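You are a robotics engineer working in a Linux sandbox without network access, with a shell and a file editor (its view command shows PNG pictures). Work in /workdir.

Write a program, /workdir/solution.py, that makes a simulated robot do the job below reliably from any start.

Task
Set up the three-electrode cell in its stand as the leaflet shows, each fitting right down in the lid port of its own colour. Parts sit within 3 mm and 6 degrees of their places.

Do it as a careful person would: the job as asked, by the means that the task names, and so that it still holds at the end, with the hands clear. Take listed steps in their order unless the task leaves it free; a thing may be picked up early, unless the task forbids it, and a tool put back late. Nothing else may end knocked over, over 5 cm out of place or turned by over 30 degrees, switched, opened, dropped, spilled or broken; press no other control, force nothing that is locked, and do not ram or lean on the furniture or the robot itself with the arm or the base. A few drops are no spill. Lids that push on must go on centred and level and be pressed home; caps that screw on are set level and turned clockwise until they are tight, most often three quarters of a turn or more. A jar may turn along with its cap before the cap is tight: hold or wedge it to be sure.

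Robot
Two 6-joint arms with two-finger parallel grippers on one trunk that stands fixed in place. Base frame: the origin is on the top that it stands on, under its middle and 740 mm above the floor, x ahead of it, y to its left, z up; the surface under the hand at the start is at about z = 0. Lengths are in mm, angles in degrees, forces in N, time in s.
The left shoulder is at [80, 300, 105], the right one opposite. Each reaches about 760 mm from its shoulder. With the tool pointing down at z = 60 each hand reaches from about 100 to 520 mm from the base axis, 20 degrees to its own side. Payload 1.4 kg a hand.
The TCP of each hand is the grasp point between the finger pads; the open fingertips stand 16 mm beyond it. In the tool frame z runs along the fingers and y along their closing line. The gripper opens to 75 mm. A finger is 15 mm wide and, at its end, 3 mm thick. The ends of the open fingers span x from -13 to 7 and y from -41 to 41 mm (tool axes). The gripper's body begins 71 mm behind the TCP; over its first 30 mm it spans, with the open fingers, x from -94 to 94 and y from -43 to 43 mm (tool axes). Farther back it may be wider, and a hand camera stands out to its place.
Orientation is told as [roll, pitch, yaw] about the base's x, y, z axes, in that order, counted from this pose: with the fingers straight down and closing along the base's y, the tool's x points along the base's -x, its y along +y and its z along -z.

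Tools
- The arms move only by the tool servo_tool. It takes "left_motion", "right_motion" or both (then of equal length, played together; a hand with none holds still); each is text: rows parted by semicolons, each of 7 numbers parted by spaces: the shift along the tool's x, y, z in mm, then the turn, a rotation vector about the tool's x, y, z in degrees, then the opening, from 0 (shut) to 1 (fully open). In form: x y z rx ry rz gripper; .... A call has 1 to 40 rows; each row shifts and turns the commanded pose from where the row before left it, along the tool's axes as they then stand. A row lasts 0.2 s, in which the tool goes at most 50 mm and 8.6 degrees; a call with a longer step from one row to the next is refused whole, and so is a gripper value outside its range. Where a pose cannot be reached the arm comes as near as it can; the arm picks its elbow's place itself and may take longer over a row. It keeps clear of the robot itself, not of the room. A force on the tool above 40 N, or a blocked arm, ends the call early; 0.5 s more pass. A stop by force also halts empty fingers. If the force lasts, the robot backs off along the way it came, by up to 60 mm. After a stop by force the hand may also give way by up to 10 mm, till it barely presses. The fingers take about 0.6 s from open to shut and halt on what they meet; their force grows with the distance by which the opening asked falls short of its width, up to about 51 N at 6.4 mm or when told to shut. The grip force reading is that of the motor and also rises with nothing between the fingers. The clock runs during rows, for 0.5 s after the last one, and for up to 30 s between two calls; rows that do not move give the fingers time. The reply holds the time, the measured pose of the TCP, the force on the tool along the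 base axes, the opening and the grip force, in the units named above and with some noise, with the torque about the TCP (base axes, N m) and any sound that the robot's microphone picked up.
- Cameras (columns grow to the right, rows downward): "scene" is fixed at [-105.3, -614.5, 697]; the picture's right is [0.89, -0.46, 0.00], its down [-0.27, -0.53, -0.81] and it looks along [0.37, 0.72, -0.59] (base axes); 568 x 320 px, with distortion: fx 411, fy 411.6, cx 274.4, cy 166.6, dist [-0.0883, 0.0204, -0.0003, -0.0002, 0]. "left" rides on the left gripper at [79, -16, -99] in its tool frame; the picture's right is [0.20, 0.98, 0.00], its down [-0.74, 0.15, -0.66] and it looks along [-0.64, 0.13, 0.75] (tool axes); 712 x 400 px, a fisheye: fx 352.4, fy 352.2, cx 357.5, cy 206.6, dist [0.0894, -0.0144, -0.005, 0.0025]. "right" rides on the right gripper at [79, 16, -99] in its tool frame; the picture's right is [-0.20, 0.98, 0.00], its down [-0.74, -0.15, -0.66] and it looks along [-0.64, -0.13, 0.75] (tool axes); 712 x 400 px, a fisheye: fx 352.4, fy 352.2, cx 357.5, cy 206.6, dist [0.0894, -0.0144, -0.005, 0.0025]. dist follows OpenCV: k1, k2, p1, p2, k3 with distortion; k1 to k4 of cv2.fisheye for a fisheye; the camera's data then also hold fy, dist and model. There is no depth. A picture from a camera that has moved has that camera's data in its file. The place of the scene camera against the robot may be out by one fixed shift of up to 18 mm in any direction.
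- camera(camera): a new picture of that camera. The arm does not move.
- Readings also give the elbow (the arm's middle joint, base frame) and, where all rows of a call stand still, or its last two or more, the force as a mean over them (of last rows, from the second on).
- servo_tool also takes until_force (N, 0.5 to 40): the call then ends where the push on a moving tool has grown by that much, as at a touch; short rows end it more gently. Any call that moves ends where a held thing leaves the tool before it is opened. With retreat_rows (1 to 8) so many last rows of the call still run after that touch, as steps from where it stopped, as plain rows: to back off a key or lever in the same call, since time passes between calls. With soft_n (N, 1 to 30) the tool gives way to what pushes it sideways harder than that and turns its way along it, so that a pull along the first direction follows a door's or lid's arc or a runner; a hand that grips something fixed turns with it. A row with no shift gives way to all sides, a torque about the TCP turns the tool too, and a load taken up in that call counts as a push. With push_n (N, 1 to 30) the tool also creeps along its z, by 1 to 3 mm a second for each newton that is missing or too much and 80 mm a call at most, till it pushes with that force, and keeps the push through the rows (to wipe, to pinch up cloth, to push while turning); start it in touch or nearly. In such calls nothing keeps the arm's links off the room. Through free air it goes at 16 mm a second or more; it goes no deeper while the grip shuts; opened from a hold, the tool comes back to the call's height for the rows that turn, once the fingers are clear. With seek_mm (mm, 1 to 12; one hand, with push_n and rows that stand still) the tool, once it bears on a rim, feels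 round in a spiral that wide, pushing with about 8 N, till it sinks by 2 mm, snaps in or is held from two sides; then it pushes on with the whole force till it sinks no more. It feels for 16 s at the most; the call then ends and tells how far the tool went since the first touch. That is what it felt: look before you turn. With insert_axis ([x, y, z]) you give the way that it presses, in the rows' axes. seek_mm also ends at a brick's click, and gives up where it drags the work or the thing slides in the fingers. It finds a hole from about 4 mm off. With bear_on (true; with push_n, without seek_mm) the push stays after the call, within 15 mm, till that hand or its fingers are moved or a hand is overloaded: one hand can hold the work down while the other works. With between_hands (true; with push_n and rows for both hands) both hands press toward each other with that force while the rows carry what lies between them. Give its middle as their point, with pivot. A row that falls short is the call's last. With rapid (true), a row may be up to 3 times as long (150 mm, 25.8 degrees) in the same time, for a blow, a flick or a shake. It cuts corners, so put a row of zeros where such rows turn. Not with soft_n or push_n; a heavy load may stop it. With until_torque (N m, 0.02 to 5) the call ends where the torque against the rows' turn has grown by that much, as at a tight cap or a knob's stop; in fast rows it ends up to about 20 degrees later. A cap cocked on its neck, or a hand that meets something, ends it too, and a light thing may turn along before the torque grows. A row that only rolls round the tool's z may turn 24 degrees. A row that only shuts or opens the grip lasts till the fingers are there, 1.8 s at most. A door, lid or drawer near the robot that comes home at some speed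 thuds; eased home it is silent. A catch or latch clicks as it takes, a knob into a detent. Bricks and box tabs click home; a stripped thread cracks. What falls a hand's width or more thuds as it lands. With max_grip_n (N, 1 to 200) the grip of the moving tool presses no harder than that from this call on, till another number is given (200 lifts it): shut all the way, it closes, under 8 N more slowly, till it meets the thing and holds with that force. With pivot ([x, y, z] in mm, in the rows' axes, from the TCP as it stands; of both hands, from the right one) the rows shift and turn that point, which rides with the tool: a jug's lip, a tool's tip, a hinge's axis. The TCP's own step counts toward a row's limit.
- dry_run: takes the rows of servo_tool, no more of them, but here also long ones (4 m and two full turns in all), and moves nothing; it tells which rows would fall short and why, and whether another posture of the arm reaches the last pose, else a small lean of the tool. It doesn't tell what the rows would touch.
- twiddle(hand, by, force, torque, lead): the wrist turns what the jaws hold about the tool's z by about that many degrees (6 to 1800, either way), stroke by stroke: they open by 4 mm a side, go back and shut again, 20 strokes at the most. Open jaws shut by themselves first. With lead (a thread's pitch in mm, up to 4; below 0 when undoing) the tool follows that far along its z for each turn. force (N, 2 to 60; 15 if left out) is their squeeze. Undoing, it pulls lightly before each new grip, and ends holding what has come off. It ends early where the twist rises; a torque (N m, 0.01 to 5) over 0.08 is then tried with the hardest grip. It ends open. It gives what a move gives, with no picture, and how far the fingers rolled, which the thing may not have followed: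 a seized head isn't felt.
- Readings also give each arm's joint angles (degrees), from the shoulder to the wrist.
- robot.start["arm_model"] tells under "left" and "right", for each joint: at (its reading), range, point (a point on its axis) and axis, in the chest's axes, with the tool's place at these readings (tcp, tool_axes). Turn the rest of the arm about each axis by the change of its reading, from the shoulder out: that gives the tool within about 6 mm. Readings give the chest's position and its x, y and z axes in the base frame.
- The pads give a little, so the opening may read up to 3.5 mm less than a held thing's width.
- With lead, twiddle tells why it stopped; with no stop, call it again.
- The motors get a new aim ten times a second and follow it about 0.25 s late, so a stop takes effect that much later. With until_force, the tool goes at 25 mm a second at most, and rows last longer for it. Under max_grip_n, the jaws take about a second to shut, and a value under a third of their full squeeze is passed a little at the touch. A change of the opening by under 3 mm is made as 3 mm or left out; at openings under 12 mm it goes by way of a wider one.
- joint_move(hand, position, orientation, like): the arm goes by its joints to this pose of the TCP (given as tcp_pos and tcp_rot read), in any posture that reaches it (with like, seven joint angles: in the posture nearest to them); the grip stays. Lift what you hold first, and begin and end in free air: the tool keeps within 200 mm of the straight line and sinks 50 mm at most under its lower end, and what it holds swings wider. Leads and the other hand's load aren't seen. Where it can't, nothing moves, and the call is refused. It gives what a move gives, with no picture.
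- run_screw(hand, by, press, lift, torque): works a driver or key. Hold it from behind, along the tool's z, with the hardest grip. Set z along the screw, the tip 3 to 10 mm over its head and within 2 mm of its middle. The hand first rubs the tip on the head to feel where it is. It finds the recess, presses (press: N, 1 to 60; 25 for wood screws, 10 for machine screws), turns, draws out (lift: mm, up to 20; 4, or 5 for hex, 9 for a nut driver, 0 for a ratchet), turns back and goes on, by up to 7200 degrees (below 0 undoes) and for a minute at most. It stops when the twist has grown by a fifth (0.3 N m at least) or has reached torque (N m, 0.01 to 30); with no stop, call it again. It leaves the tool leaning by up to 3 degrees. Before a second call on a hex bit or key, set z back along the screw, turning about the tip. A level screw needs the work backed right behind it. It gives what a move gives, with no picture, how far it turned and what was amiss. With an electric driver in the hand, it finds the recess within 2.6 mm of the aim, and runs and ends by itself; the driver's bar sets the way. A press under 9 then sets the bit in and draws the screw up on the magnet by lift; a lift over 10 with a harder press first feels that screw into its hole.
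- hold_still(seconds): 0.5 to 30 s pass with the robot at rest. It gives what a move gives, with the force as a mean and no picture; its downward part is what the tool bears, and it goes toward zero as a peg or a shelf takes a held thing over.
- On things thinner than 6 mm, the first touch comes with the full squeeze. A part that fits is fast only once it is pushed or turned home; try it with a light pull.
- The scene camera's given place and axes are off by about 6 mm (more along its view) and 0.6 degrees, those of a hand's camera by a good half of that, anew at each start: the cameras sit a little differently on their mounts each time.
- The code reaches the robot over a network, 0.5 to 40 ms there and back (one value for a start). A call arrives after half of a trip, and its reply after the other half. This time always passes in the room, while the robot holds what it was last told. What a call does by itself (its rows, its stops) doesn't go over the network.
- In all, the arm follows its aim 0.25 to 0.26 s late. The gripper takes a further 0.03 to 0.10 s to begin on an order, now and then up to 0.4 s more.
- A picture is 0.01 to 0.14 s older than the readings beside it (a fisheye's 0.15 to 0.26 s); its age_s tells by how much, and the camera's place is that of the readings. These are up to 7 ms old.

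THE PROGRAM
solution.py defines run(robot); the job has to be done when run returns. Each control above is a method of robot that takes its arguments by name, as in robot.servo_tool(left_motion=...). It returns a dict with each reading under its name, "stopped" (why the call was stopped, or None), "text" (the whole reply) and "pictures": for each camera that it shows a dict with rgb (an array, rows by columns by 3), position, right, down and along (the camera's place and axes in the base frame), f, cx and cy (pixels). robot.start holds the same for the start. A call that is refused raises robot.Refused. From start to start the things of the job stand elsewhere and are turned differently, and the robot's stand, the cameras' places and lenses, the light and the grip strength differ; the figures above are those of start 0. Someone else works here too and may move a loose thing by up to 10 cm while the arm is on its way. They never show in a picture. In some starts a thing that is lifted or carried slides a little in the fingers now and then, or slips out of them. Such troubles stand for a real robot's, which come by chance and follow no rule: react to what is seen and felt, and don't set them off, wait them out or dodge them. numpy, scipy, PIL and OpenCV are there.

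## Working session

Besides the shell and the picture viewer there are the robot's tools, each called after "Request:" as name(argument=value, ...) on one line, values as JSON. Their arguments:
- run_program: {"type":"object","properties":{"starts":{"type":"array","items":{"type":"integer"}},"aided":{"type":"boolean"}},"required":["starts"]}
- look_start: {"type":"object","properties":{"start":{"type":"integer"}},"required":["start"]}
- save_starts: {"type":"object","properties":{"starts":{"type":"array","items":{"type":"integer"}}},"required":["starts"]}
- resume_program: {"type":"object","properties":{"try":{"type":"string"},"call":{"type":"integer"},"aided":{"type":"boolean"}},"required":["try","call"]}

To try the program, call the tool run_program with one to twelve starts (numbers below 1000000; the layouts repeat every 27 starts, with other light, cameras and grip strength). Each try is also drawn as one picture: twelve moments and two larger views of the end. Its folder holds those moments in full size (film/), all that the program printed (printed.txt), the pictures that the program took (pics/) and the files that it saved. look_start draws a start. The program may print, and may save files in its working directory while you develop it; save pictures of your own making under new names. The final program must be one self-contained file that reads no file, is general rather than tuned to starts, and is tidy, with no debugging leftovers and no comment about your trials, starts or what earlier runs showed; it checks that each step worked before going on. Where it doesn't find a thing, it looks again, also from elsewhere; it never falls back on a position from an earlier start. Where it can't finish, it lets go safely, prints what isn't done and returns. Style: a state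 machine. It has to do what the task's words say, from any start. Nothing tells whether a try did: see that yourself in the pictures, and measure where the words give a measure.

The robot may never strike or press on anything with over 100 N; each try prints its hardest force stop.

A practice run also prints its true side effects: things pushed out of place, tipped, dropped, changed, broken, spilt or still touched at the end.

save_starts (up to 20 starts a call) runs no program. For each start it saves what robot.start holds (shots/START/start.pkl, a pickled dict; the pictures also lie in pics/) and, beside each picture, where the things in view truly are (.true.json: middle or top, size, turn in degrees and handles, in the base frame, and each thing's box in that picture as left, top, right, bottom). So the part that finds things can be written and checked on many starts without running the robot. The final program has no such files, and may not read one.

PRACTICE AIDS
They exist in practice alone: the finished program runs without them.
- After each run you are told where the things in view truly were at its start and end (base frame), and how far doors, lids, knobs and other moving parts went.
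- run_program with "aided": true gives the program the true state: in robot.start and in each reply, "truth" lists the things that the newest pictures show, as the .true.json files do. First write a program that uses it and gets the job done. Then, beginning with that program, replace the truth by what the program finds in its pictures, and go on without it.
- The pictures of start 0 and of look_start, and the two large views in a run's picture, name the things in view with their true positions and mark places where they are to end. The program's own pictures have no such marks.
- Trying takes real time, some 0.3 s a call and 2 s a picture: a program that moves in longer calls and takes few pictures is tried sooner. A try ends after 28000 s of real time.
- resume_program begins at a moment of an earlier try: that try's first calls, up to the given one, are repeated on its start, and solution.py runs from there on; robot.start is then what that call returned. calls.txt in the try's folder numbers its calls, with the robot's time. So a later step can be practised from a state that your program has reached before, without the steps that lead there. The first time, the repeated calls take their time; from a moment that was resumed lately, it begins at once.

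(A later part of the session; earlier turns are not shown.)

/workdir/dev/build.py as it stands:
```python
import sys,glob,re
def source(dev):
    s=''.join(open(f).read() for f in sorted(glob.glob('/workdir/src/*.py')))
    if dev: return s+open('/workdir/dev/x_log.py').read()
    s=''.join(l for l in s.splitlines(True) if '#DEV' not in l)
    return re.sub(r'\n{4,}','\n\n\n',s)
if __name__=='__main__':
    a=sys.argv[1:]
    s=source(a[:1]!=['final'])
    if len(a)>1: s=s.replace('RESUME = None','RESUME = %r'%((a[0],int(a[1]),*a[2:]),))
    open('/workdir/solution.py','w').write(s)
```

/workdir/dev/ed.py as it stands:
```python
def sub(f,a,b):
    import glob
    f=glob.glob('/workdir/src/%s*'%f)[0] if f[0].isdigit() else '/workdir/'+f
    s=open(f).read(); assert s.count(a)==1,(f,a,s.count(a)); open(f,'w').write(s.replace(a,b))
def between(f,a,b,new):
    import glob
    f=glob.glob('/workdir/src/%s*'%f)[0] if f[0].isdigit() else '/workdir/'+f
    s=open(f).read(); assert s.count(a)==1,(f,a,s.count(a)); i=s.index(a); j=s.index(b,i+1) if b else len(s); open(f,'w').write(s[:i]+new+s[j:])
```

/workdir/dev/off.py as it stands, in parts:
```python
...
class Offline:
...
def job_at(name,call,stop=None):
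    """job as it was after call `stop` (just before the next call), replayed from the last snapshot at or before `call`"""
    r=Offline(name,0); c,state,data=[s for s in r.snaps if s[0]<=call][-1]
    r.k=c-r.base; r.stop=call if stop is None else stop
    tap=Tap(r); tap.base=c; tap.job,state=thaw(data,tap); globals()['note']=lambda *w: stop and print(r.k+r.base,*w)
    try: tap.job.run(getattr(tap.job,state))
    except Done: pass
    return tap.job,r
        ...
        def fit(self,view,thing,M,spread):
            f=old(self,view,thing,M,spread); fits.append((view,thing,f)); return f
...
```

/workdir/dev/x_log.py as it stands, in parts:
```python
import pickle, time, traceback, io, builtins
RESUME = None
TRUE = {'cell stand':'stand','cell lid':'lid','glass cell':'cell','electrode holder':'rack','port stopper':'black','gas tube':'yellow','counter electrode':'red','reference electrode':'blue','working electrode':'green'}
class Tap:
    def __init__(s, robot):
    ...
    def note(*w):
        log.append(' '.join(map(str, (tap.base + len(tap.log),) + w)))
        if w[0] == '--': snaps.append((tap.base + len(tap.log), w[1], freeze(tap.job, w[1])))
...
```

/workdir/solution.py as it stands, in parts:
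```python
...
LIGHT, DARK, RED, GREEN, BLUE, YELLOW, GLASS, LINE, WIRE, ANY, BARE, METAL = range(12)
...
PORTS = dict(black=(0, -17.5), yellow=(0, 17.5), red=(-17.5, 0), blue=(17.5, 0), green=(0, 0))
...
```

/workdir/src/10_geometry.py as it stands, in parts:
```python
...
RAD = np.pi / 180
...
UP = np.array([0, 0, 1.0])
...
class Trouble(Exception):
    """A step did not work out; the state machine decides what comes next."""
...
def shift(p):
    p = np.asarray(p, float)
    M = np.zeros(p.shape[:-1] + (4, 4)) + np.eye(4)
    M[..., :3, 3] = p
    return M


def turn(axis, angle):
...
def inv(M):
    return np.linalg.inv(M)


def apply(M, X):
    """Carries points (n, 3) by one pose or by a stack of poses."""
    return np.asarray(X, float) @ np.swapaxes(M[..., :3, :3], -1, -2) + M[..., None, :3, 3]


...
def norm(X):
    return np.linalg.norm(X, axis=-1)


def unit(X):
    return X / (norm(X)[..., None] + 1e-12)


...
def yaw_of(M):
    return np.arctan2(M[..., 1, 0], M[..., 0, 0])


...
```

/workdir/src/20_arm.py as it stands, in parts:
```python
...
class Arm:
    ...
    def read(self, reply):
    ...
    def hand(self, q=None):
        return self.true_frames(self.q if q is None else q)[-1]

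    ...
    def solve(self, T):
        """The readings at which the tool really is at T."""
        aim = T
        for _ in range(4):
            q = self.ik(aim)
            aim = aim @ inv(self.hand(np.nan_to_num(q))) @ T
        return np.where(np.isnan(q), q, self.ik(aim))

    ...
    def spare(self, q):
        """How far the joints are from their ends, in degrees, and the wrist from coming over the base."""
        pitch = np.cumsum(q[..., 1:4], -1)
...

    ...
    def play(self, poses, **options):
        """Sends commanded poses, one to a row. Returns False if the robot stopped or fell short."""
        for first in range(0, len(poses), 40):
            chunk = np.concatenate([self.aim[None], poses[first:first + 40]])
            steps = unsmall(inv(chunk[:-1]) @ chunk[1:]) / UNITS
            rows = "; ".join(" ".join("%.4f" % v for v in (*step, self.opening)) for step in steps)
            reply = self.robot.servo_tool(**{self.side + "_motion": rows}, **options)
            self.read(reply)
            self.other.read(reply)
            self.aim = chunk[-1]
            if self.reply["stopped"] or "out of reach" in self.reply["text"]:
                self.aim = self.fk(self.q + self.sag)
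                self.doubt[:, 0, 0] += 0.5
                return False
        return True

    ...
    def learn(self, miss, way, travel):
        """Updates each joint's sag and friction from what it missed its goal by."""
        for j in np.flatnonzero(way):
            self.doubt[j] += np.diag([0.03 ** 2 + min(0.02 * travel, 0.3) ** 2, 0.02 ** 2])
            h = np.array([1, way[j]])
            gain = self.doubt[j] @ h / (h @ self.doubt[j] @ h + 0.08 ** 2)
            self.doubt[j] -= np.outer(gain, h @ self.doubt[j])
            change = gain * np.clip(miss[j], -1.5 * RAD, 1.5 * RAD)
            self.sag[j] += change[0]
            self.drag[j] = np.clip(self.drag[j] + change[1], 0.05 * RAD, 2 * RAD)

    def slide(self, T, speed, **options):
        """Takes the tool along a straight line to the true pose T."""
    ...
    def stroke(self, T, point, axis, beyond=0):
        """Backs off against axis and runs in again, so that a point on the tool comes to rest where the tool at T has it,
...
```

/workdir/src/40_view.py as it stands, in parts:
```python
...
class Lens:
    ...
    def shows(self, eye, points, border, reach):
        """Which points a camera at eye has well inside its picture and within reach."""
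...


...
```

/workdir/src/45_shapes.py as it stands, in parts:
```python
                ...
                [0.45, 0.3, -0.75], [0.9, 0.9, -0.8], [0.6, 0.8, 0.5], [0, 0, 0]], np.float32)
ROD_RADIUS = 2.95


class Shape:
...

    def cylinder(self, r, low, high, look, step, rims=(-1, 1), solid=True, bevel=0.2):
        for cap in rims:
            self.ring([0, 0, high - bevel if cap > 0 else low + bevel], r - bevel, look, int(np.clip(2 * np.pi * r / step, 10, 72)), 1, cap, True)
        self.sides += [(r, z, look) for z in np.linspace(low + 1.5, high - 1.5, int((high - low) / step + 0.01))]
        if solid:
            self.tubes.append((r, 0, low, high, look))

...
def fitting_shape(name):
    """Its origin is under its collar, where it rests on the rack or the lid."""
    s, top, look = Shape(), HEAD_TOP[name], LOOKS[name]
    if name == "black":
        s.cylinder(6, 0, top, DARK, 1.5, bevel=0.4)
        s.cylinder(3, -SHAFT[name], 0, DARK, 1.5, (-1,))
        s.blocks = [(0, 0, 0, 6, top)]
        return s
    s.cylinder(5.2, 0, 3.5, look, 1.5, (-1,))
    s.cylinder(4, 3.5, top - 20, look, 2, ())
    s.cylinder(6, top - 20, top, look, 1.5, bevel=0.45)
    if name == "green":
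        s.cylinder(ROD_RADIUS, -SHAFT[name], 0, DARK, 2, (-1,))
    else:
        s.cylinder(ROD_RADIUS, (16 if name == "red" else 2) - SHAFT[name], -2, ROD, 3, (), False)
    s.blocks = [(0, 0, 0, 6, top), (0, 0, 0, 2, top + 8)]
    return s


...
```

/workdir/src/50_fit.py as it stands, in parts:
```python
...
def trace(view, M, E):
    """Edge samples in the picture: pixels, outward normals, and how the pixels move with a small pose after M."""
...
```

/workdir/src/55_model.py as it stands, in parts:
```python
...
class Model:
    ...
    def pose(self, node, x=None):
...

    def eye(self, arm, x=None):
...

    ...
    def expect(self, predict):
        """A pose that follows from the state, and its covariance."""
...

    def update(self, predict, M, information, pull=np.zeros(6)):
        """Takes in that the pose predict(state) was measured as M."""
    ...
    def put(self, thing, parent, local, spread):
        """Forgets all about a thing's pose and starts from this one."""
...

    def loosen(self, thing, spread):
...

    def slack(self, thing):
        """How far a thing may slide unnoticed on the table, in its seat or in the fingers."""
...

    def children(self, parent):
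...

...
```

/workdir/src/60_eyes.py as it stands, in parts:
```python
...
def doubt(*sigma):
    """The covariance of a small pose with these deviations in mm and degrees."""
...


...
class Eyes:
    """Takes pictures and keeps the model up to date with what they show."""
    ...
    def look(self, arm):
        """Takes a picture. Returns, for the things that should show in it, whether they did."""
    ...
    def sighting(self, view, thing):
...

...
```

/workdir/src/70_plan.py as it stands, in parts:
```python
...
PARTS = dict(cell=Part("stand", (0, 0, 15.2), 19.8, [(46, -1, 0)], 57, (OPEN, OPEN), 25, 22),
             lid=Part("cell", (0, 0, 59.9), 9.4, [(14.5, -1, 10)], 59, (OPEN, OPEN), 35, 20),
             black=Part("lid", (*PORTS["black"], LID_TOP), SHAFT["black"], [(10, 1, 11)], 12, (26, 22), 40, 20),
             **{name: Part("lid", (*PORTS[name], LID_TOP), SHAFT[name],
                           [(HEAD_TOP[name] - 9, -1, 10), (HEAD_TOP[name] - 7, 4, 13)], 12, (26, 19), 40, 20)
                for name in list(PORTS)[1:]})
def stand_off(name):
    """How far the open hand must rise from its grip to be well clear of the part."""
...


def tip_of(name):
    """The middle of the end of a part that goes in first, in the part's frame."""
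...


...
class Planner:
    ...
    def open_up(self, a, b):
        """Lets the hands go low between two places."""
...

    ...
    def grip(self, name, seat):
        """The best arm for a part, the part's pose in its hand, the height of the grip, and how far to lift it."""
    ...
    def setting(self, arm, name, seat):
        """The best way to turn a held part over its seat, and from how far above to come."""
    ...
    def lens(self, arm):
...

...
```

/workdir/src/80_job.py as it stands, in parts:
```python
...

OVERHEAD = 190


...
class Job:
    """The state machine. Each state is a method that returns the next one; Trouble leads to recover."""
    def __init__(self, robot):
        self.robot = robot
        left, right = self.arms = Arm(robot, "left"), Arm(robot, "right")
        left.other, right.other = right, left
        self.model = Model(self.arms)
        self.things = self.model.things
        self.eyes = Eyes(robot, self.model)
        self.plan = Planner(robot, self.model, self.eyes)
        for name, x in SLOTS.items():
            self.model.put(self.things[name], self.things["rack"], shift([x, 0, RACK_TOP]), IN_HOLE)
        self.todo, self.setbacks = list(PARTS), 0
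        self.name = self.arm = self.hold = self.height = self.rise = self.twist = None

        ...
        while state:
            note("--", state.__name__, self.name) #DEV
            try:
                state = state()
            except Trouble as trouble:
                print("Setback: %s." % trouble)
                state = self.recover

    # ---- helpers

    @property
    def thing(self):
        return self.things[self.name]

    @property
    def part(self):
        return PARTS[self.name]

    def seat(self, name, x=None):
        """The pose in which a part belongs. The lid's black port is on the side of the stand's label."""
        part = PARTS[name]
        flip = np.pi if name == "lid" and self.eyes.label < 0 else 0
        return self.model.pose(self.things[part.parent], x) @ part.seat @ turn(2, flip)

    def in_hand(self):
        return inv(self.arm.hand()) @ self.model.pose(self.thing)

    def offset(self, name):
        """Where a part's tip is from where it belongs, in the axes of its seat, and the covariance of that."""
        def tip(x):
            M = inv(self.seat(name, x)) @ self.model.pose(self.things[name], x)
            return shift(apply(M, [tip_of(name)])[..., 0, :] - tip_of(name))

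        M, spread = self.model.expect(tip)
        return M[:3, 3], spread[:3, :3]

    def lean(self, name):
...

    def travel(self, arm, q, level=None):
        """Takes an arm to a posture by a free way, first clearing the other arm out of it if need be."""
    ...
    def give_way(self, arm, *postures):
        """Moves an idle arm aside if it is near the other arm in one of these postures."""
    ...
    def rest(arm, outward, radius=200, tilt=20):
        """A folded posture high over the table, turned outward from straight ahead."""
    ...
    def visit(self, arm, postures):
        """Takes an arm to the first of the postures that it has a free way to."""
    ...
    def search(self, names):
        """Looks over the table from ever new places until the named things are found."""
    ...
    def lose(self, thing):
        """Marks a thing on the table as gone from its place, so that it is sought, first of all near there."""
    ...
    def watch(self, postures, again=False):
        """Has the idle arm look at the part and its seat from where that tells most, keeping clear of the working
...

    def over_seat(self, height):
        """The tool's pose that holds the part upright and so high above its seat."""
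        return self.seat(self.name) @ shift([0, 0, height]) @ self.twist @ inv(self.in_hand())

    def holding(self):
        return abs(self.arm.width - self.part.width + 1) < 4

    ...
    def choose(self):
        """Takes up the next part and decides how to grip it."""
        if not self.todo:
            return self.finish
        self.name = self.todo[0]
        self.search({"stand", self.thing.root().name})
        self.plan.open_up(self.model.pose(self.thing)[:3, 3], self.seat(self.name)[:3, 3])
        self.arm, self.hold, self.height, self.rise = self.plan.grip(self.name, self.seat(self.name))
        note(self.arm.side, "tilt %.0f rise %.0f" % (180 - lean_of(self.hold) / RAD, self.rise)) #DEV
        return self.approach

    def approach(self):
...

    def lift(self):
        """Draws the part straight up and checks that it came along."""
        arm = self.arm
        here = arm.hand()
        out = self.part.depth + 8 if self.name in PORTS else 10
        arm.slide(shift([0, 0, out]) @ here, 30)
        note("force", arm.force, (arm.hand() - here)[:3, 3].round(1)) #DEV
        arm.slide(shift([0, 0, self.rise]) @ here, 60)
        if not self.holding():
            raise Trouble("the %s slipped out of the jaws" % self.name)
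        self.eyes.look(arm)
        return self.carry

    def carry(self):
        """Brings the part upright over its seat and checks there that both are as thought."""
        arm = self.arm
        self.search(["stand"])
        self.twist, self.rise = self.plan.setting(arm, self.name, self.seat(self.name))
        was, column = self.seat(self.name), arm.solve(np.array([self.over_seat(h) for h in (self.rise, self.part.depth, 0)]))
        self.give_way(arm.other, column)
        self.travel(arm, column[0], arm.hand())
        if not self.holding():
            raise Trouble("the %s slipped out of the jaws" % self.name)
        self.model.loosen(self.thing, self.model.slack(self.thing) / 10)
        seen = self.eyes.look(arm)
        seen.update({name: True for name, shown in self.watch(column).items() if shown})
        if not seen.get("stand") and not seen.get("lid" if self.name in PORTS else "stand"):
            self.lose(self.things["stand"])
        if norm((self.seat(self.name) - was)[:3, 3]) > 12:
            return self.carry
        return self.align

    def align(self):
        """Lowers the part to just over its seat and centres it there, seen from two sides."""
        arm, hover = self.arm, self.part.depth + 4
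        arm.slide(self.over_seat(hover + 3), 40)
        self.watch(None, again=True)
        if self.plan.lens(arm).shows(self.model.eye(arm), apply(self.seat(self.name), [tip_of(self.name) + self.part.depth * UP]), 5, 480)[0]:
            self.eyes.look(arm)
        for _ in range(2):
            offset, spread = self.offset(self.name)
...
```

View /tmp/m.png

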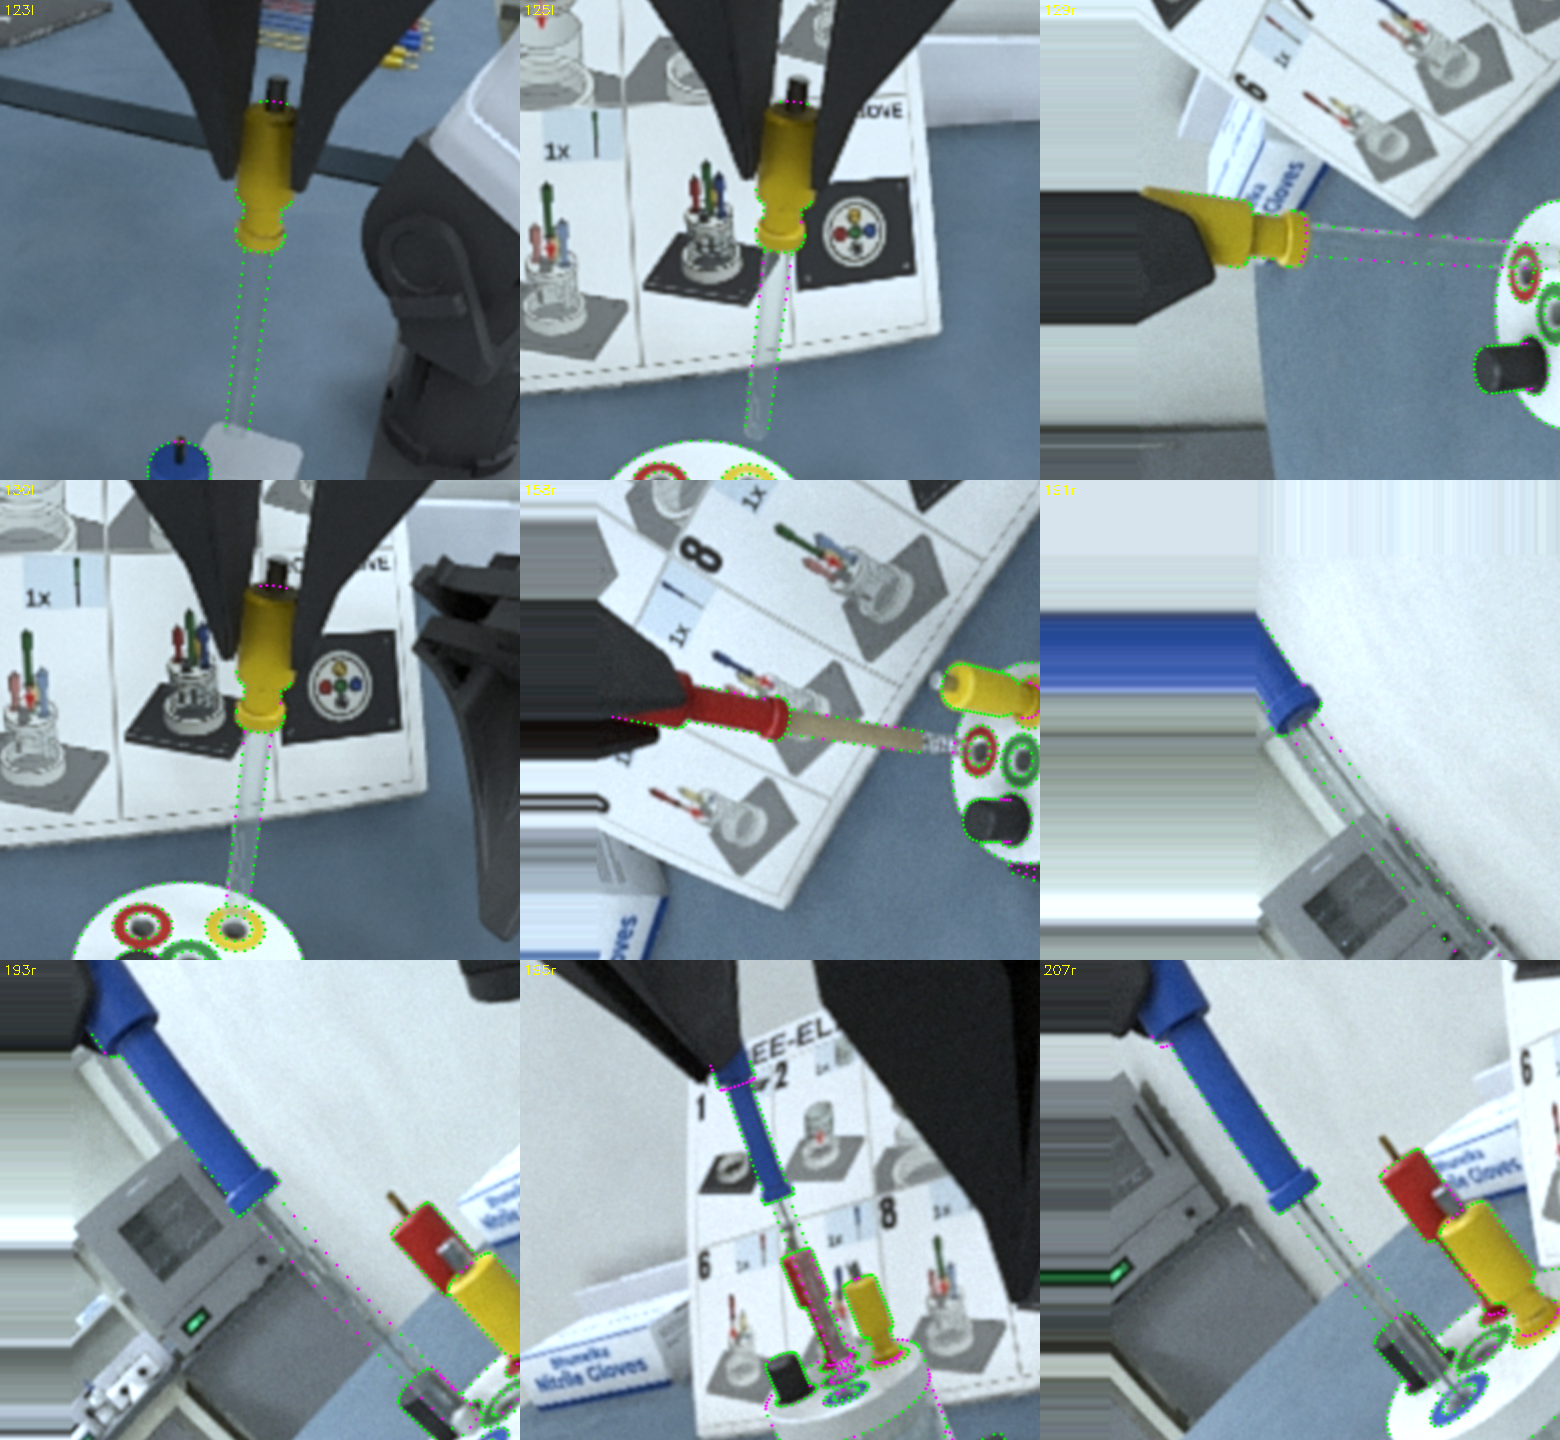

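```bash
cd /workdir/dev; cat > t3.py <<'EOF'
from off import *
import collections
acc=collections.defaultdict(list)
old=Eyes.take_in
def take_in(self,view,thing,fit):
    out=old(self,view,thing,fit)
    if thing.name in PORTS and norm(fit.M[:3,3])<260:
        M=self.model.expect(self.sighting(view,thing))[0]
        E=fit.E; uv,normal,J=trace(view,M,E); Jz=np.einsum('ni,ni->n',normal,J[:,:,2]); Jr=np.einsum('ni,nij,nj->n',normal,J[:,:,:3],unit(E[:,:3]*[1,1,0]))
        res=((fit.found-uv)*normal).sum(1); where='held' if isinstance(thing.parent,Arm) else thing.parent.name
        ring=np.abs(E[:,5])<0.5
        for z in np.unique(E[ring,2].round(1)):
            k=ring&(np.abs(E[:,2]-z)<0.1)&(np.abs(Jz)>0.6*np.abs(Jz).max())&(fit.strength>8)
            if k.sum()>=3: acc[thing.name,where,z].append(np.median(res[k]/Jz[k]))
        for r in np.unique(norm(E[~ring,:2]).round(1)):
            k=~ring&(np.abs(norm(E[:,:2])-r)<0.1)&fit.good
            if k.sum()>=4: acc[thing.name,'r',r].append(np.mean(res[k]/Jr[k]))
    return out
Eyes.take_in=take_in
r=Offline('015',0)
for c,state,_ in r.snaps:
    if state in('approach','carry','align','check','insert'):
        nxt=min([s[0] for s in r.snaps if s[0]>c]+[999])
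        try:
            import io,contextlib
            with contextlib.redirect_stdout(io.StringIO()): job_at('015',c,nxt)
        except Exception as e: print(c,e)
for k in sorted(acc): print(k,len(acc[k]),'%.2f +- %.2f'%(np.median(acc[k]),np.std(acc[k])))
EOF
python3 t3.py | sed 's/np.float64//'
```

```text
('black', 'lid', (14.6)) 22 0.08 +- 0.10
('black', 'r', (6.0)) 24 0.07 +- 0.08
('blue', 'held', (0.2)) 6 -0.03 +- 0.08
('blue', 'lid', (38.4)) 8 -0.42 +- 0.15
('blue', 'lid', (57.6)) 9 -0.01 +- 0.06
('blue', 'r', (2.9)) 1 0.05 +- 0.00
('blue', 'r', (3.0)) 6 0.01 +- 0.02
('blue', 'r', (4.0)) 17 -0.05 +- 0.04
('blue', 'r', (5.2)) 12 -0.00 +- 0.11
('blue', 'r', (6.0)) 13 0.09 +- 0.05
('blue', 'rack', (57.6)) 3 0.04 +- 0.08
('green', 'held', (-61.8)) 6 0.50 +- 0.31
('green', 'held', (0.2)) 8 -0.02 +- 0.09
('green', 'held', (52.4)) 7 0.17 +- 0.27
('green', 'held', (71.6)) 1 0.03 +- 0.00
('green', 'lid', (52.4)) 2 -0.29 +- 0.18
('green', 'lid', (71.6)) 2 0.03 +- 0.00
('green', 'r', (2.9)) 2 -0.09 +- 0.01
('green', 'r', (3.0)) 9 -0.08 +- 0.03
('green', 'r', (4.0)) 17 -0.09 +- 0.04
('green', 'r', (5.2)) 15 -0.06 +- 0.06
('green', 'r', (6.0)) 16 -0.01 +- 0.08
('green', 'rack', (0.2)) 1 0.09 +- 0.00
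('green', 'rack', (52.4)) 1 -0.10 +- 0.00
('green', 'rack', (71.6)) 2 0.23 +- 0.16
('red', 'held', (0.2)) 5 -0.00 +- 0.05
('red', 'held', (24.4)) 2 0.31 +- 0.02
('red', 'lid', (24.4)) 10 -0.53 +- 0.30
('red', 'lid', (43.6)) 15 0.28 +- 0.18
('red', 'r', (3.0)) 5 0.00 +- 0.01
('red', 'r', (4.0)) 17 -0.02 +- 0.21
('red', 'r', (5.2)) 6 -0.08 +- 0.05
('red', 'r', (6.0)) 19 0.11 +- 0.07
('red', 'rack', (0.2)) 1 -0.01 +- 0.00
('red', 'rack', (43.6)) 1 0.34 +- 0.00
('yellow', 'held', (0.2)) 4 -0.16 +- 0.22
('yellow', 'held', (10.4)) 5 -0.03 +- 0.22
('yellow', 'lid', (10.4)) 15 -0.49 +- 0.13
('yellow', 'lid', (29.6)) 23 0.22 +- 0.12
('yellow', 'r', (3.0)) 5 0.01 +- 0.02
('yellow', 'r', (4.0)) 17 0.11 +- 0.09
('yellow', 'r', (5.2)) 8 -0.04 +- 0.16
('yellow', 'r', (6.0)) 28 0.12 +- 0.07
('yellow', 'rack', (0.2)) 2 -0.14 +- 0.15
('yellow', 'rack', (10.4)) 1 -0.50 +- 0.00
('yellow', 'rack', (29.6)) 2 0.11 +- 0.01
```

```bash
cd /workdir/dev; python3 - <<'EOF'
from ed import *
sub('45','''    s.cylinder(6, top - 20, top, look, 1.5, bevel=0.45)''','''    s.cylinder(6, top - 20, top, look, 1.5)''')
sub('45','''        s.cylinder(6, 0, top, DARK, 1.5, bevel=0.4)''','''        s.cylinder(6, 0, top, DARK, 1.5)''')
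sub('45','''    def cylinder(self, r, low, high, look, step, rims=(-1, 1), solid=True, bevel=0.2):
        for cap in rims:
            self.ring([0, 0, high - bevel if cap > 0 else low + bevel], r - bevel, look, int(np.clip(2 * np.pi * r / step, 10, 72)), 1, cap, True)
''','''    def cylinder(self, r, low, high, look, step, rims=(-1, 1), solid=True):
        n = int(np.clip(2 * np.pi * r / step, 10, 72))
        for cap in rims:
            self.ring([0, 0, high - BEVEL if cap > 0 else low + BEVEL], r - BEVEL, look, n, 1, cap, True)
''')
sub('45','ROD_RADIUS = 2.95\n','ROD_RADIUS, BEVEL = 2.95, 0.2\n')
sub('20','''            self.other.read(reply)
''','''            if norm(reply[self.other.side + "_tcp_pos"] - self.other.tcp[:3, 3]) > 0.8:
                self.other.read(reply)
''')
sub('20','''np.diag([0.03 ** 2 + min(0.02 * travel, 0.3) ** 2, 0.02 ** 2])''','''np.diag([0.03 ** 2 + min(0.012 * travel, 0.3) ** 2, 0.025 ** 2])''')
sub('20','''@ h + 0.08 ** 2)''','''@ h + 0.17 ** 2)''')
between('80','    # ---- helpers','    def in_hand','''    # ---- helpers

    @property
    def thing(self):
        return self.things[self.name]

    @property
    def part(self):
        return PARTS[self.name]

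    def seat(self, name, x=None):
        """The pose in which a part belongs."""
        part = PARTS[name]
        return self.model.pose(self.things[part.parent], x) @ part.seat @ turn(2, self.flip if name == "lid" else 0)

    def lid_turn(self):
        """How far the lid is turned from its place."""
        return yaw_of(inv(self.seat("lid")) @ self.model.pose(self.things["lid"]))

''')
sub('80','self.todo, self.setbacks = list(PARTS), 0','self.todo, self.setbacks, self.flip = list(PARTS), 0, 0')
between('80','    def over_seat','    def holding','''    def over_seat(self, height, steer=False):
        """The tool's pose that holds the part upright and so high above its seat. With steer, a fitting that is in
        its port turns the lid back to its place."""
        seat = self.seat(self.name)
        if steer and self.name in PORTS:
            lid = self.model.pose(self.things["lid"])
            seat[:3, 3] = (lid @ turn(2, -self.lid_turn()) @ self.part.seat)[:3, 3]
        return seat @ shift([0, 0, height]) @ self.twist @ inv(self.in_hand())

    def column(self):
        """The working arm's postures high over the seat, just over it and in it."""
        return self.arm.solve(np.array([self.over_seat(height) for height in (self.rise, self.part.depth, 0)]))

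    def run_in(self, beyond=0):
        """A stroke that ends with the part's tip just over its seat, or goes on so far."""
        self.arm.stroke(self.over_seat(self.part.depth + HOVER), apply(self.in_hand(), [tip_of(self.name)])[0], -UP, beyond)

    def disturb(self):
        """Allows for the play of the cell in its stand and of the parts in their seats, after one of them was touched."""
        for name, play in dict(cell=doubt(0.4, 0.4, 0, 0.3, 0.3, 0), lid=doubt(0.3, 0.3, 0.05, 0.2, 0.2, 2)).items():
            if name not in self.todo:
                self.model.loosen(self.things[name], play)
        for name in self.model.children(self.things["lid"]):
            self.model.loosen(self.things[name], doubt(0.15, 0.15, 0, 0.7, 0.7, 0))

    def raise_hand(self, arm, height):
        """Takes a hand straight up, as far towards that height as the arm reaches."""
        poses = shift(np.outer(np.linspace(height, 0, 12), UP)) @ arm.hand()
        reachable = arm.spare(arm.solve(poses)) > min(arm.spare(arm.q), 1) - 0.5
        arm.slide(poses[np.argmax(reachable)], 45)

''')
sub('80','OVERHEAD = 190\n','OVERHEAD, HOVER = 190, 4\n')
sub('80','''        self.plan.open_up(self.model.pose(self.thing)[:3, 3], self.seat(self.name)[:3, 3])
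''','''        self.plan.open_up(self.model.pose(self.thing)[:3, 3], self.seat(self.name)[:3, 3])
        if self.name == "lid":
            note("label", self.eyes.label) #DEV
            self.flip = np.pi * (self.eyes.label < 0)
''')
between('80','    def lift(self)',None,'''    def lift(self):
        """Draws the part straight up and checks that it came along."""
        self.arm.slide(shift([0, 0, self.rise]) @ self.arm.hand(), 40)
        if not self.holding():
            raise Trouble("the %s slipped out of the jaws" % self.name)
        return self.carry

    def carry(self):
        """Brings the part upright over its seat and checks there that both are as thought."""
        arm = self.arm
        self.search(["stand"])
        self.twist, self.rise = self.plan.setting(arm, self.name, self.seat(self.name))
        was, column = self.seat(self.name), self.column()
        self.give_way(arm.other, column)
        self.travel(arm, column[0], arm.hand())
        if not self.holding():
            raise Trouble("the %s slipped out of the jaws" % self.name)
        self.model.loosen(self.thing, self.model.slack(self.thing) / 10)
        seen = self.eyes.look(arm)
        seen.update({name: True for name, shown in self.watch(column).items() if shown})
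        if not seen.get("stand") and not seen.get("lid" if self.name in PORTS else "stand"):
            self.lose(self.things["stand"])
        if norm((self.seat(self.name) - was)[:3, 3]) > 12:
            return self.carry
        return self.align

    def align(self):
        """Lowers the part to just over its seat and centres it there, seen from two sides."""
        arm, leeway = self.arm, 1.3 if self.name == "cell" else 1
        arm.slide(self.over_seat(self.part.depth + HOVER + 3), 40)
        self.watch(None, again=True)
        mouth = apply(self.seat(self.name), [tip_of(self.name) + self.part.depth * UP])
        if self.plan.lens(arm).shows(self.model.eye(arm), mouth, 5, 480)[0]:
            self.eyes.look(arm)
        for _ in range(2):
            offset, spread = self.offset(self.name)
            note("offset", offset.round(2), np.sqrt(np.diag(spread)).round(2), "lean %.1f" % self.lean(self.name)) #DEV
            if spread[0, 0] + spread[1, 1] < (0.5 * leeway) ** 2:
                break
            self.watch(self.column())
        for _ in range(3):
            for _ in range(3):
                self.run_in()
                note("   stroke", self.offset(self.name)[0].round(2), "lean %.1f" % self.lean(self.name)) #DEV
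                if norm(self.offset(self.name)[0][:2]) < 0.7 * leeway:
                    break
            self.watch(None, again=True)
            offset, spread = self.offset(self.name)
            note("offset", offset.round(2), np.sqrt(np.diag(spread)).round(2), "lean %.1f" % self.lean(self.name)) #DEV
            if norm(offset[:2]) < leeway and self.lean(self.name) < 2:
                break
        return self.enter

    def enter(self):
        """Runs the part into the mouth of its seat and checks that it has gone in."""
        self.run_in(HOVER + min(9, self.part.depth - 2))
        note("entered", self.offset(self.name)[0].round(2), self.arm.force) #DEV
        self.model.loosen(self.thing, self.model.slack(self.thing) / 4)
        self.disturb()
        self.watch(None, again=True)
        offset = self.offset(self.name)[0]
        note("seen", offset.round(2), "lean %.1f" % self.lean(self.name)) #DEV
        if offset[2] > self.part.depth - 3.5 or not self.holding():
            raise Trouble("the %s did not go in" % self.name)
        return self.lower

    def lower(self):
        """Lowers the part all the way, and again if it stays high or has turned the lid."""
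        for attempt in range(4):
            if attempt or self.offset(self.name)[0][2] > 20:
                self.arm.slide(self.over_seat(min(12, self.part.depth - 4), True), 30)
                note("down", self.offset(self.name)[0].round(2), self.arm.force) #DEV
            self.arm.slide(self.over_seat(-attempt, True), 25)
            note("down", self.offset(self.name)[0].round(2), self.arm.force) #DEV
            self.disturb()
            self.watch(None, again=True)
            askew = self.name not in ("cell", "green") and abs(self.lid_turn()) > 3 * RAD
            note("seen", self.offset(self.name)[0].round(2), "lean %.1f lid %.1f" % (self.lean(self.name), self.lid_turn() / RAD)) #DEV
            if not self.holding() or self.offset(self.name)[0][2] < 2.5 and not askew:
                break
        return self.release

    def release(self):
        """Opens the jaws and draws the hand straight up."""
        self.arm.grip(self.part.openings[1])
        parent = self.things[self.part.parent]
        spread = doubt(0.5, 0.5, 3, 1.5, 1.5, 4 if self.name == "lid" else 0)
        self.model.put(self.thing, parent, inv(self.model.pose(parent)) @ self.seat(self.name), spread)
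        self.raise_hand(self.arm, stand_off(self.name))
        self.disturb()
        return self.check

    def check(self):
        """Looks whether the part sits right down in its seat."""
        seen = [self.eyes.look(self.arm).get(self.name), self.watch(None, again=True).get(self.name)]
        offset, spread = self.offset(self.name)
        note("sits", seen, offset.round(2), np.sqrt(np.diag(spread)).round(2), "lean %.1f lid %.1f" % (self.lean(self.name), self.lid_turn() / RAD)) #DEV
        if not any(seen) or offset[2] > 2.3 or self.lean(self.name) > 4:
            raise Trouble("the %s does not sit right" % self.name)
        self.todo.remove(self.name)
        return self.choose

    def recover(self):
        """Gets the hand clear after a setback and goes back to the step that makes up for it."""
        self.setbacks += 1
        if self.setbacks > 4 or self.arm is None:
            return None
        if self.thing.parent is self.arm:
            if not self.holding():
                return None
            self.raise_hand(self.arm, 30)
            return self.carry
        self.arm.grip(self.part.openings[0])
        self.raise_hand(self.arm, 50)
        return self.choose

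    def finish(self):
        for arm in self.arms:
            self.visit(arm, [self.rest(arm, side * RAD) for side in (25, 0, 50)])
        return None


def run(robot):
    job = Job(robot)
    job.run(job.survey)
''')
sub('dev/x_log.py','RESUME = None\n','RESUME = None\nnp.set_printoptions(suppress=True)\n')
EOF
cd ..; python3 dev/build.py; python3 -c "import solution"
```

```text
(no output)
```

Request:
run_program(starts=[2,16,18,20], aided=true)

```text
start 2: the program ran to its end; ended at 667 s after 312 calls; force stops 0; side effects: none; picture: runs/016_start2/film.png
truly, at the start (base frame, mm): cell stand middle [230.0, 159.0, 18.0], turned 130.0 degrees; glass cell middle [234.0, 329.0, 35.0], turned -68.0 degrees; cell lid middle [366.0, 405.0, 10.0], turned -14.0 degrees; port stopper middle [143.0, -88.0, 77.0], turned -71.0 degrees; gas tube middle [169.0, -164.0, 66.0], turned -71.0 degrees; counter electrode middle [117.0, -13.0, 73.0], turned -71.0 degrees; reference electrode middle [156.0, -126.0, 80.0], turned -71.0 degrees; working electrode middle [130.0, -51.0, 87.0], turned -71.0 degrees; cap middle [610.0, -310.0, 129.0], turned -80.0 degrees; lab bottle middle [610.0, -310.0, 68.0], turned -80.0 degrees; leaflet middle [560.0, 115.0, 133.0], turned -96.0 degrees; conical flask middle [610.0, -430.0, 73.0], turned -90.0 degrees; electrode holder middle [143.0, -88.0, 39.0], turned -71.0 degrees; box of nitrile gloves middle [610.0, 650.0, 33.0], turned -86.0 degrees
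truly, at the end (base frame, mm): cell stand middle [230.0, 159.0, 18.0], turned 130.0 degrees; glass cell middle [231.0, 158.0, 50.0], turned -125.0 degrees; cell lid middle [231.0, 158.0, 85.0], turned 114.0 degrees; port stopper middle [247.0, 164.0, 94.0], turned -59.0 degrees; gas tube middle [215.0, 150.0, 83.0], turned -66.0 degrees; counter electrode middle [238.0, 141.0, 90.0], turned -37.0 degrees; reference electrode middle [224.0, 174.0, 97.0], turned -26.0 degrees; working electrode middle [231.0, 157.0, 104.0], turned -54.0 degrees; electrode holder middle [143.0, -88.0, 39.0], turned -71.0 degrees; cap middle [610.0, -310.0, 129.0], turned -80.0 degrees; conical flask middle [610.0, -430.0, 73.0], turned -90.0 degrees; lab bottle middle [610.0, -310.0, 68.0], turned -80.0 degrees; leaflet middle [560.0, 115.0, 133.0], turned -96.0 degrees
   TEXT 23 ["left hand out of reach, approached as far as the arm can: row 9 (row 9: the arm would meet the robot's body; short by 8.0 mm and 2.0 degrees)"]
   TEXT 25 ["left hand out of reach, approached as far as the arm can: row 6 (row 6: the arm would meet the robot's body; short by 4.0 mm and 0.0 degrees)"]
   TEXT 26 ["left hand out of reach, approached as far as the arm can: row 1 (row 1: the arm would meet the robot's body; short by 5.0 mm and 4.0 degrees)"]
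   TEXT 27 ["left hand out of reach, approached as far as the arm can: row 1 (row 1: the arm would meet the robot's body; short by 5.0 mm and 4.0 degrees)"]
   TEXT 28 ["left hand out of reach, approached as far as the arm can: row 1 (row 1: the arm would meet the robot's body; short by 5.0 mm and 3.0 degrees)"]
Setback: the lid did not go in.
   TRUTH moved 159 port stopper [243.0, 171.0, 94.0] [242.0, 169.0, 94.0] 0
   TRUTH moved 190 cell lid [229.0, 158.0, 85.0] [232.0, 156.0, 86.0] 2
   TRUTH moved 190 port stopper [242.0, 169.0, 94.0] [245.0, 167.0, 95.0] 2
   TRUTH moved 190 gas tube [216.0, 146.0, 83.0] [218.0, 145.0, 84.0] 2
Setback: the red did not go in.
   TRUTH moved 192 cell lid [232.0, 156.0, 86.0] [230.0, 158.0, 85.0] 0
   TRUTH moved 192 port stopper [245.0, 167.0, 95.0] [243.0, 170.0, 94.0] 0
   TRUTH moved 192 gas tube [218.0, 145.0, 84.0] [217.0, 147.0, 83.0] 0
   TRUTH moved 222 gas tube [217.0, 147.0, 83.0] [215.0, 147.0, 83.0] 0
todo [] calls 312 pics 104 real 1499 cpu 79 {'ser': 1172, 'cam': 249}

start 16: the program ran to its end; ended at 583 s after 254 calls; force stops 0; side effects: none; picture: runs/016_start16/film.png
truly, at the start (base frame, mm): cell stand middle [250.0, -317.0, 18.0], turned -114.0 degrees; glass cell middle [339.0, -178.0, 35.0], turned -12.0 degrees; cell lid middle [355.0, -17.0, 10.0], turned -53.0 degrees; reference electrode middle [199.0, -583.0, 80.0], turned -104.0 degrees; working electrode middle [219.0, -506.0, 87.0], turned -104.0 degrees; leaflet middle [541.0, -189.0, 133.0], turned -89.0 degrees; box of nitrile gloves middle [660.0, 200.0, 33.0], turned -86.0 degrees; electrode holder middle [209.0, -545.0, 39.0], turned -104.0 degrees
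truly, at the end (base frame, mm): cell stand middle [250.0, -317.0, 18.0], turned -114.0 degrees; glass cell middle [250.0, -318.0, 50.0], turned -39.0 degrees; cell lid middle [249.0, -318.0, 85.0], turned -115.0 degrees; port stopper middle [233.0, -311.0, 94.0], turned 3.0 degrees; gas tube middle [265.0, -325.0, 83.0], turned -2.0 degrees; counter electrode middle [257.0, -303.0, 90.0], turned -94.0 degrees; reference electrode middle [242.0, -335.0, 97.0], turned -50.0 degrees; working electrode middle [249.0, -319.0, 104.0], turned -39.0 degrees; electrode holder middle [209.0, -545.0, 39.0], turned -104.0 degrees; leaflet middle [541.0, -189.0, 133.0], turned -89.0 degrees
   TRUTH moved 173 gas tube [266.0, -323.0, 83.0] [265.0, -325.0, 83.0] 0
todo [] calls 254 pics 85 real 1262 cpu 80 {'ser': 989, 'cam': 195}

start 18: the program ran to its end; ended at 521 s after 221 calls; force stops 0; side effects: none; picture: runs/016_start18/film.png
truly, at the start (base frame, mm): cell stand middle [234.0, -291.0, 18.0], turned 174.0 degrees; glass cell middle [341.0, -166.0, 35.0], turned -8.0 degrees; cell lid middle [229.0, -108.0, 10.0], turned 123.0 degrees; gas tube middle [223.0, -613.0, 66.0], turned -111.0 degrees; counter electrode middle [280.0, -464.0, 73.0], turned -111.0 degrees; reference electrode middle [237.0, -576.0, 80.0], turned -111.0 degrees; working electrode middle [266.0, -501.0, 87.0], turned -111.0 degrees; leaflet middle [569.0, -203.0, 133.0], turned -72.0 degrees; box of nitrile gloves middle [660.0, 200.0, 33.0], turned -86.0 degrees; electrode holder middle [251.0, -538.0, 39.0], turned -111.0 degrees
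truly, at the end (base frame, mm): cell stand middle [234.0, -291.0, 18.0], turned 174.0 degrees; glass cell middle [233.0, -291.0, 50.0], turned -43.0 degrees; cell lid middle [232.0, -291.0, 85.0], turned 174.0 degrees; port stopper middle [234.0, -273.0, 94.0], turned 14.0 degrees; gas tube middle [231.0, -308.0, 83.0], turned 4.0 degrees; counter electrode middle [250.0, -293.0, 90.0], turned -9.0 degrees; reference electrode middle [215.0, -289.0, 97.0], turned -54.0 degrees; working electrode middle [233.0, -291.0, 104.0], turned -66.0 degrees; electrode holder middle [251.0, -538.0, 39.0], turned -111.0 degrees; leaflet middle [569.0, -203.0, 133.0], turned -72.0 degrees
Setback: no free way for the right arm.
Setback: no free way for the right arm.
todo [] calls 221 pics 78 real 1113 cpu 86 {'ser': 853, 'cam': 175}

start 20: the program ran to its end; ended at 633 s after 283 calls; force stops 0; side effects: none; picture: runs/016_start20/film.png
truly, at the start (base frame, mm): cell stand middle [256.0, 186.0, 18.0], turned -44.0 degrees; glass cell middle [346.0, 370.0, 35.0], turned -42.0 degrees; cell lid middle [201.0, 390.0, 10.0], turned 143.0 degrees; port stopper middle [276.0, -178.0, 77.0], turned -54.0 degrees; gas tube middle [323.0, -243.0, 66.0], turned -54.0 degrees; counter electrode middle [230.0, -113.0, 73.0], turned -54.0 degrees; reference electrode middle [300.0, -211.0, 80.0], turned -54.0 degrees; working electrode middle [253.0, -146.0, 87.0], turned -54.0 degrees; leaflet middle [565.0, 210.0, 133.0], turned -94.0 degrees; electrode holder middle [276.0, -178.0, 39.0], turned -54.0 degrees; cap middle [660.0, -360.0, 129.0], turned -80.0 degrees; lab bottle middle [660.0, -360.0, 68.0], turned -80.0 degrees; conical flask middle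 [660.0, -480.0, 73.0], turned -90.0 degrees; box of nitrile gloves middle [660.0, 600.0, 33.0], turned -86.0 degrees
truly, at the end (base frame, mm): cell stand middle [256.0, 186.0, 18.0], turned -44.0 degrees; glass cell middle [256.0, 186.0, 50.0], turned -93.0 degrees; cell lid middle [257.0, 186.0, 85.0], turned -46.0 degrees; port stopper middle [244.0, 174.0, 94.0], turned -103.0 degrees; gas tube middle [269.0, 198.0, 83.0], turned -38.0 degrees; counter electrode middle [245.0, 198.0, 90.0], turned -10.0 degrees; reference electrode middle [269.0, 174.0, 97.0], turned -10.0 degrees; working electrode middle [257.0, 186.0, 104.0], turned -38.0 degrees; electrode holder middle [276.0, -178.0, 39.0], turned -54.0 degrees; leaflet middle [565.0, 210.0, 133.0], turned -94.0 degrees; cap middle [660.0, -360.0, 129.0], turned -80.0 degrees; lab bottle middle [660.0, -360.0, 68.0], turned -80.0 degrees
Setback: the red does not sit right.
   TRUTH moved 180 cell lid [255.0, 186.0, 85.0] [257.0, 185.0, 85.0] 0
   TRUTH moved 180 gas tube [268.0, 198.0, 83.0] [270.0, 197.0, 83.0] 0
Setback: the blue did not go in.
todo [] calls 283 pics 99 real 1455 cpu 83 {'ser': 1141, 'cam': 231}
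```

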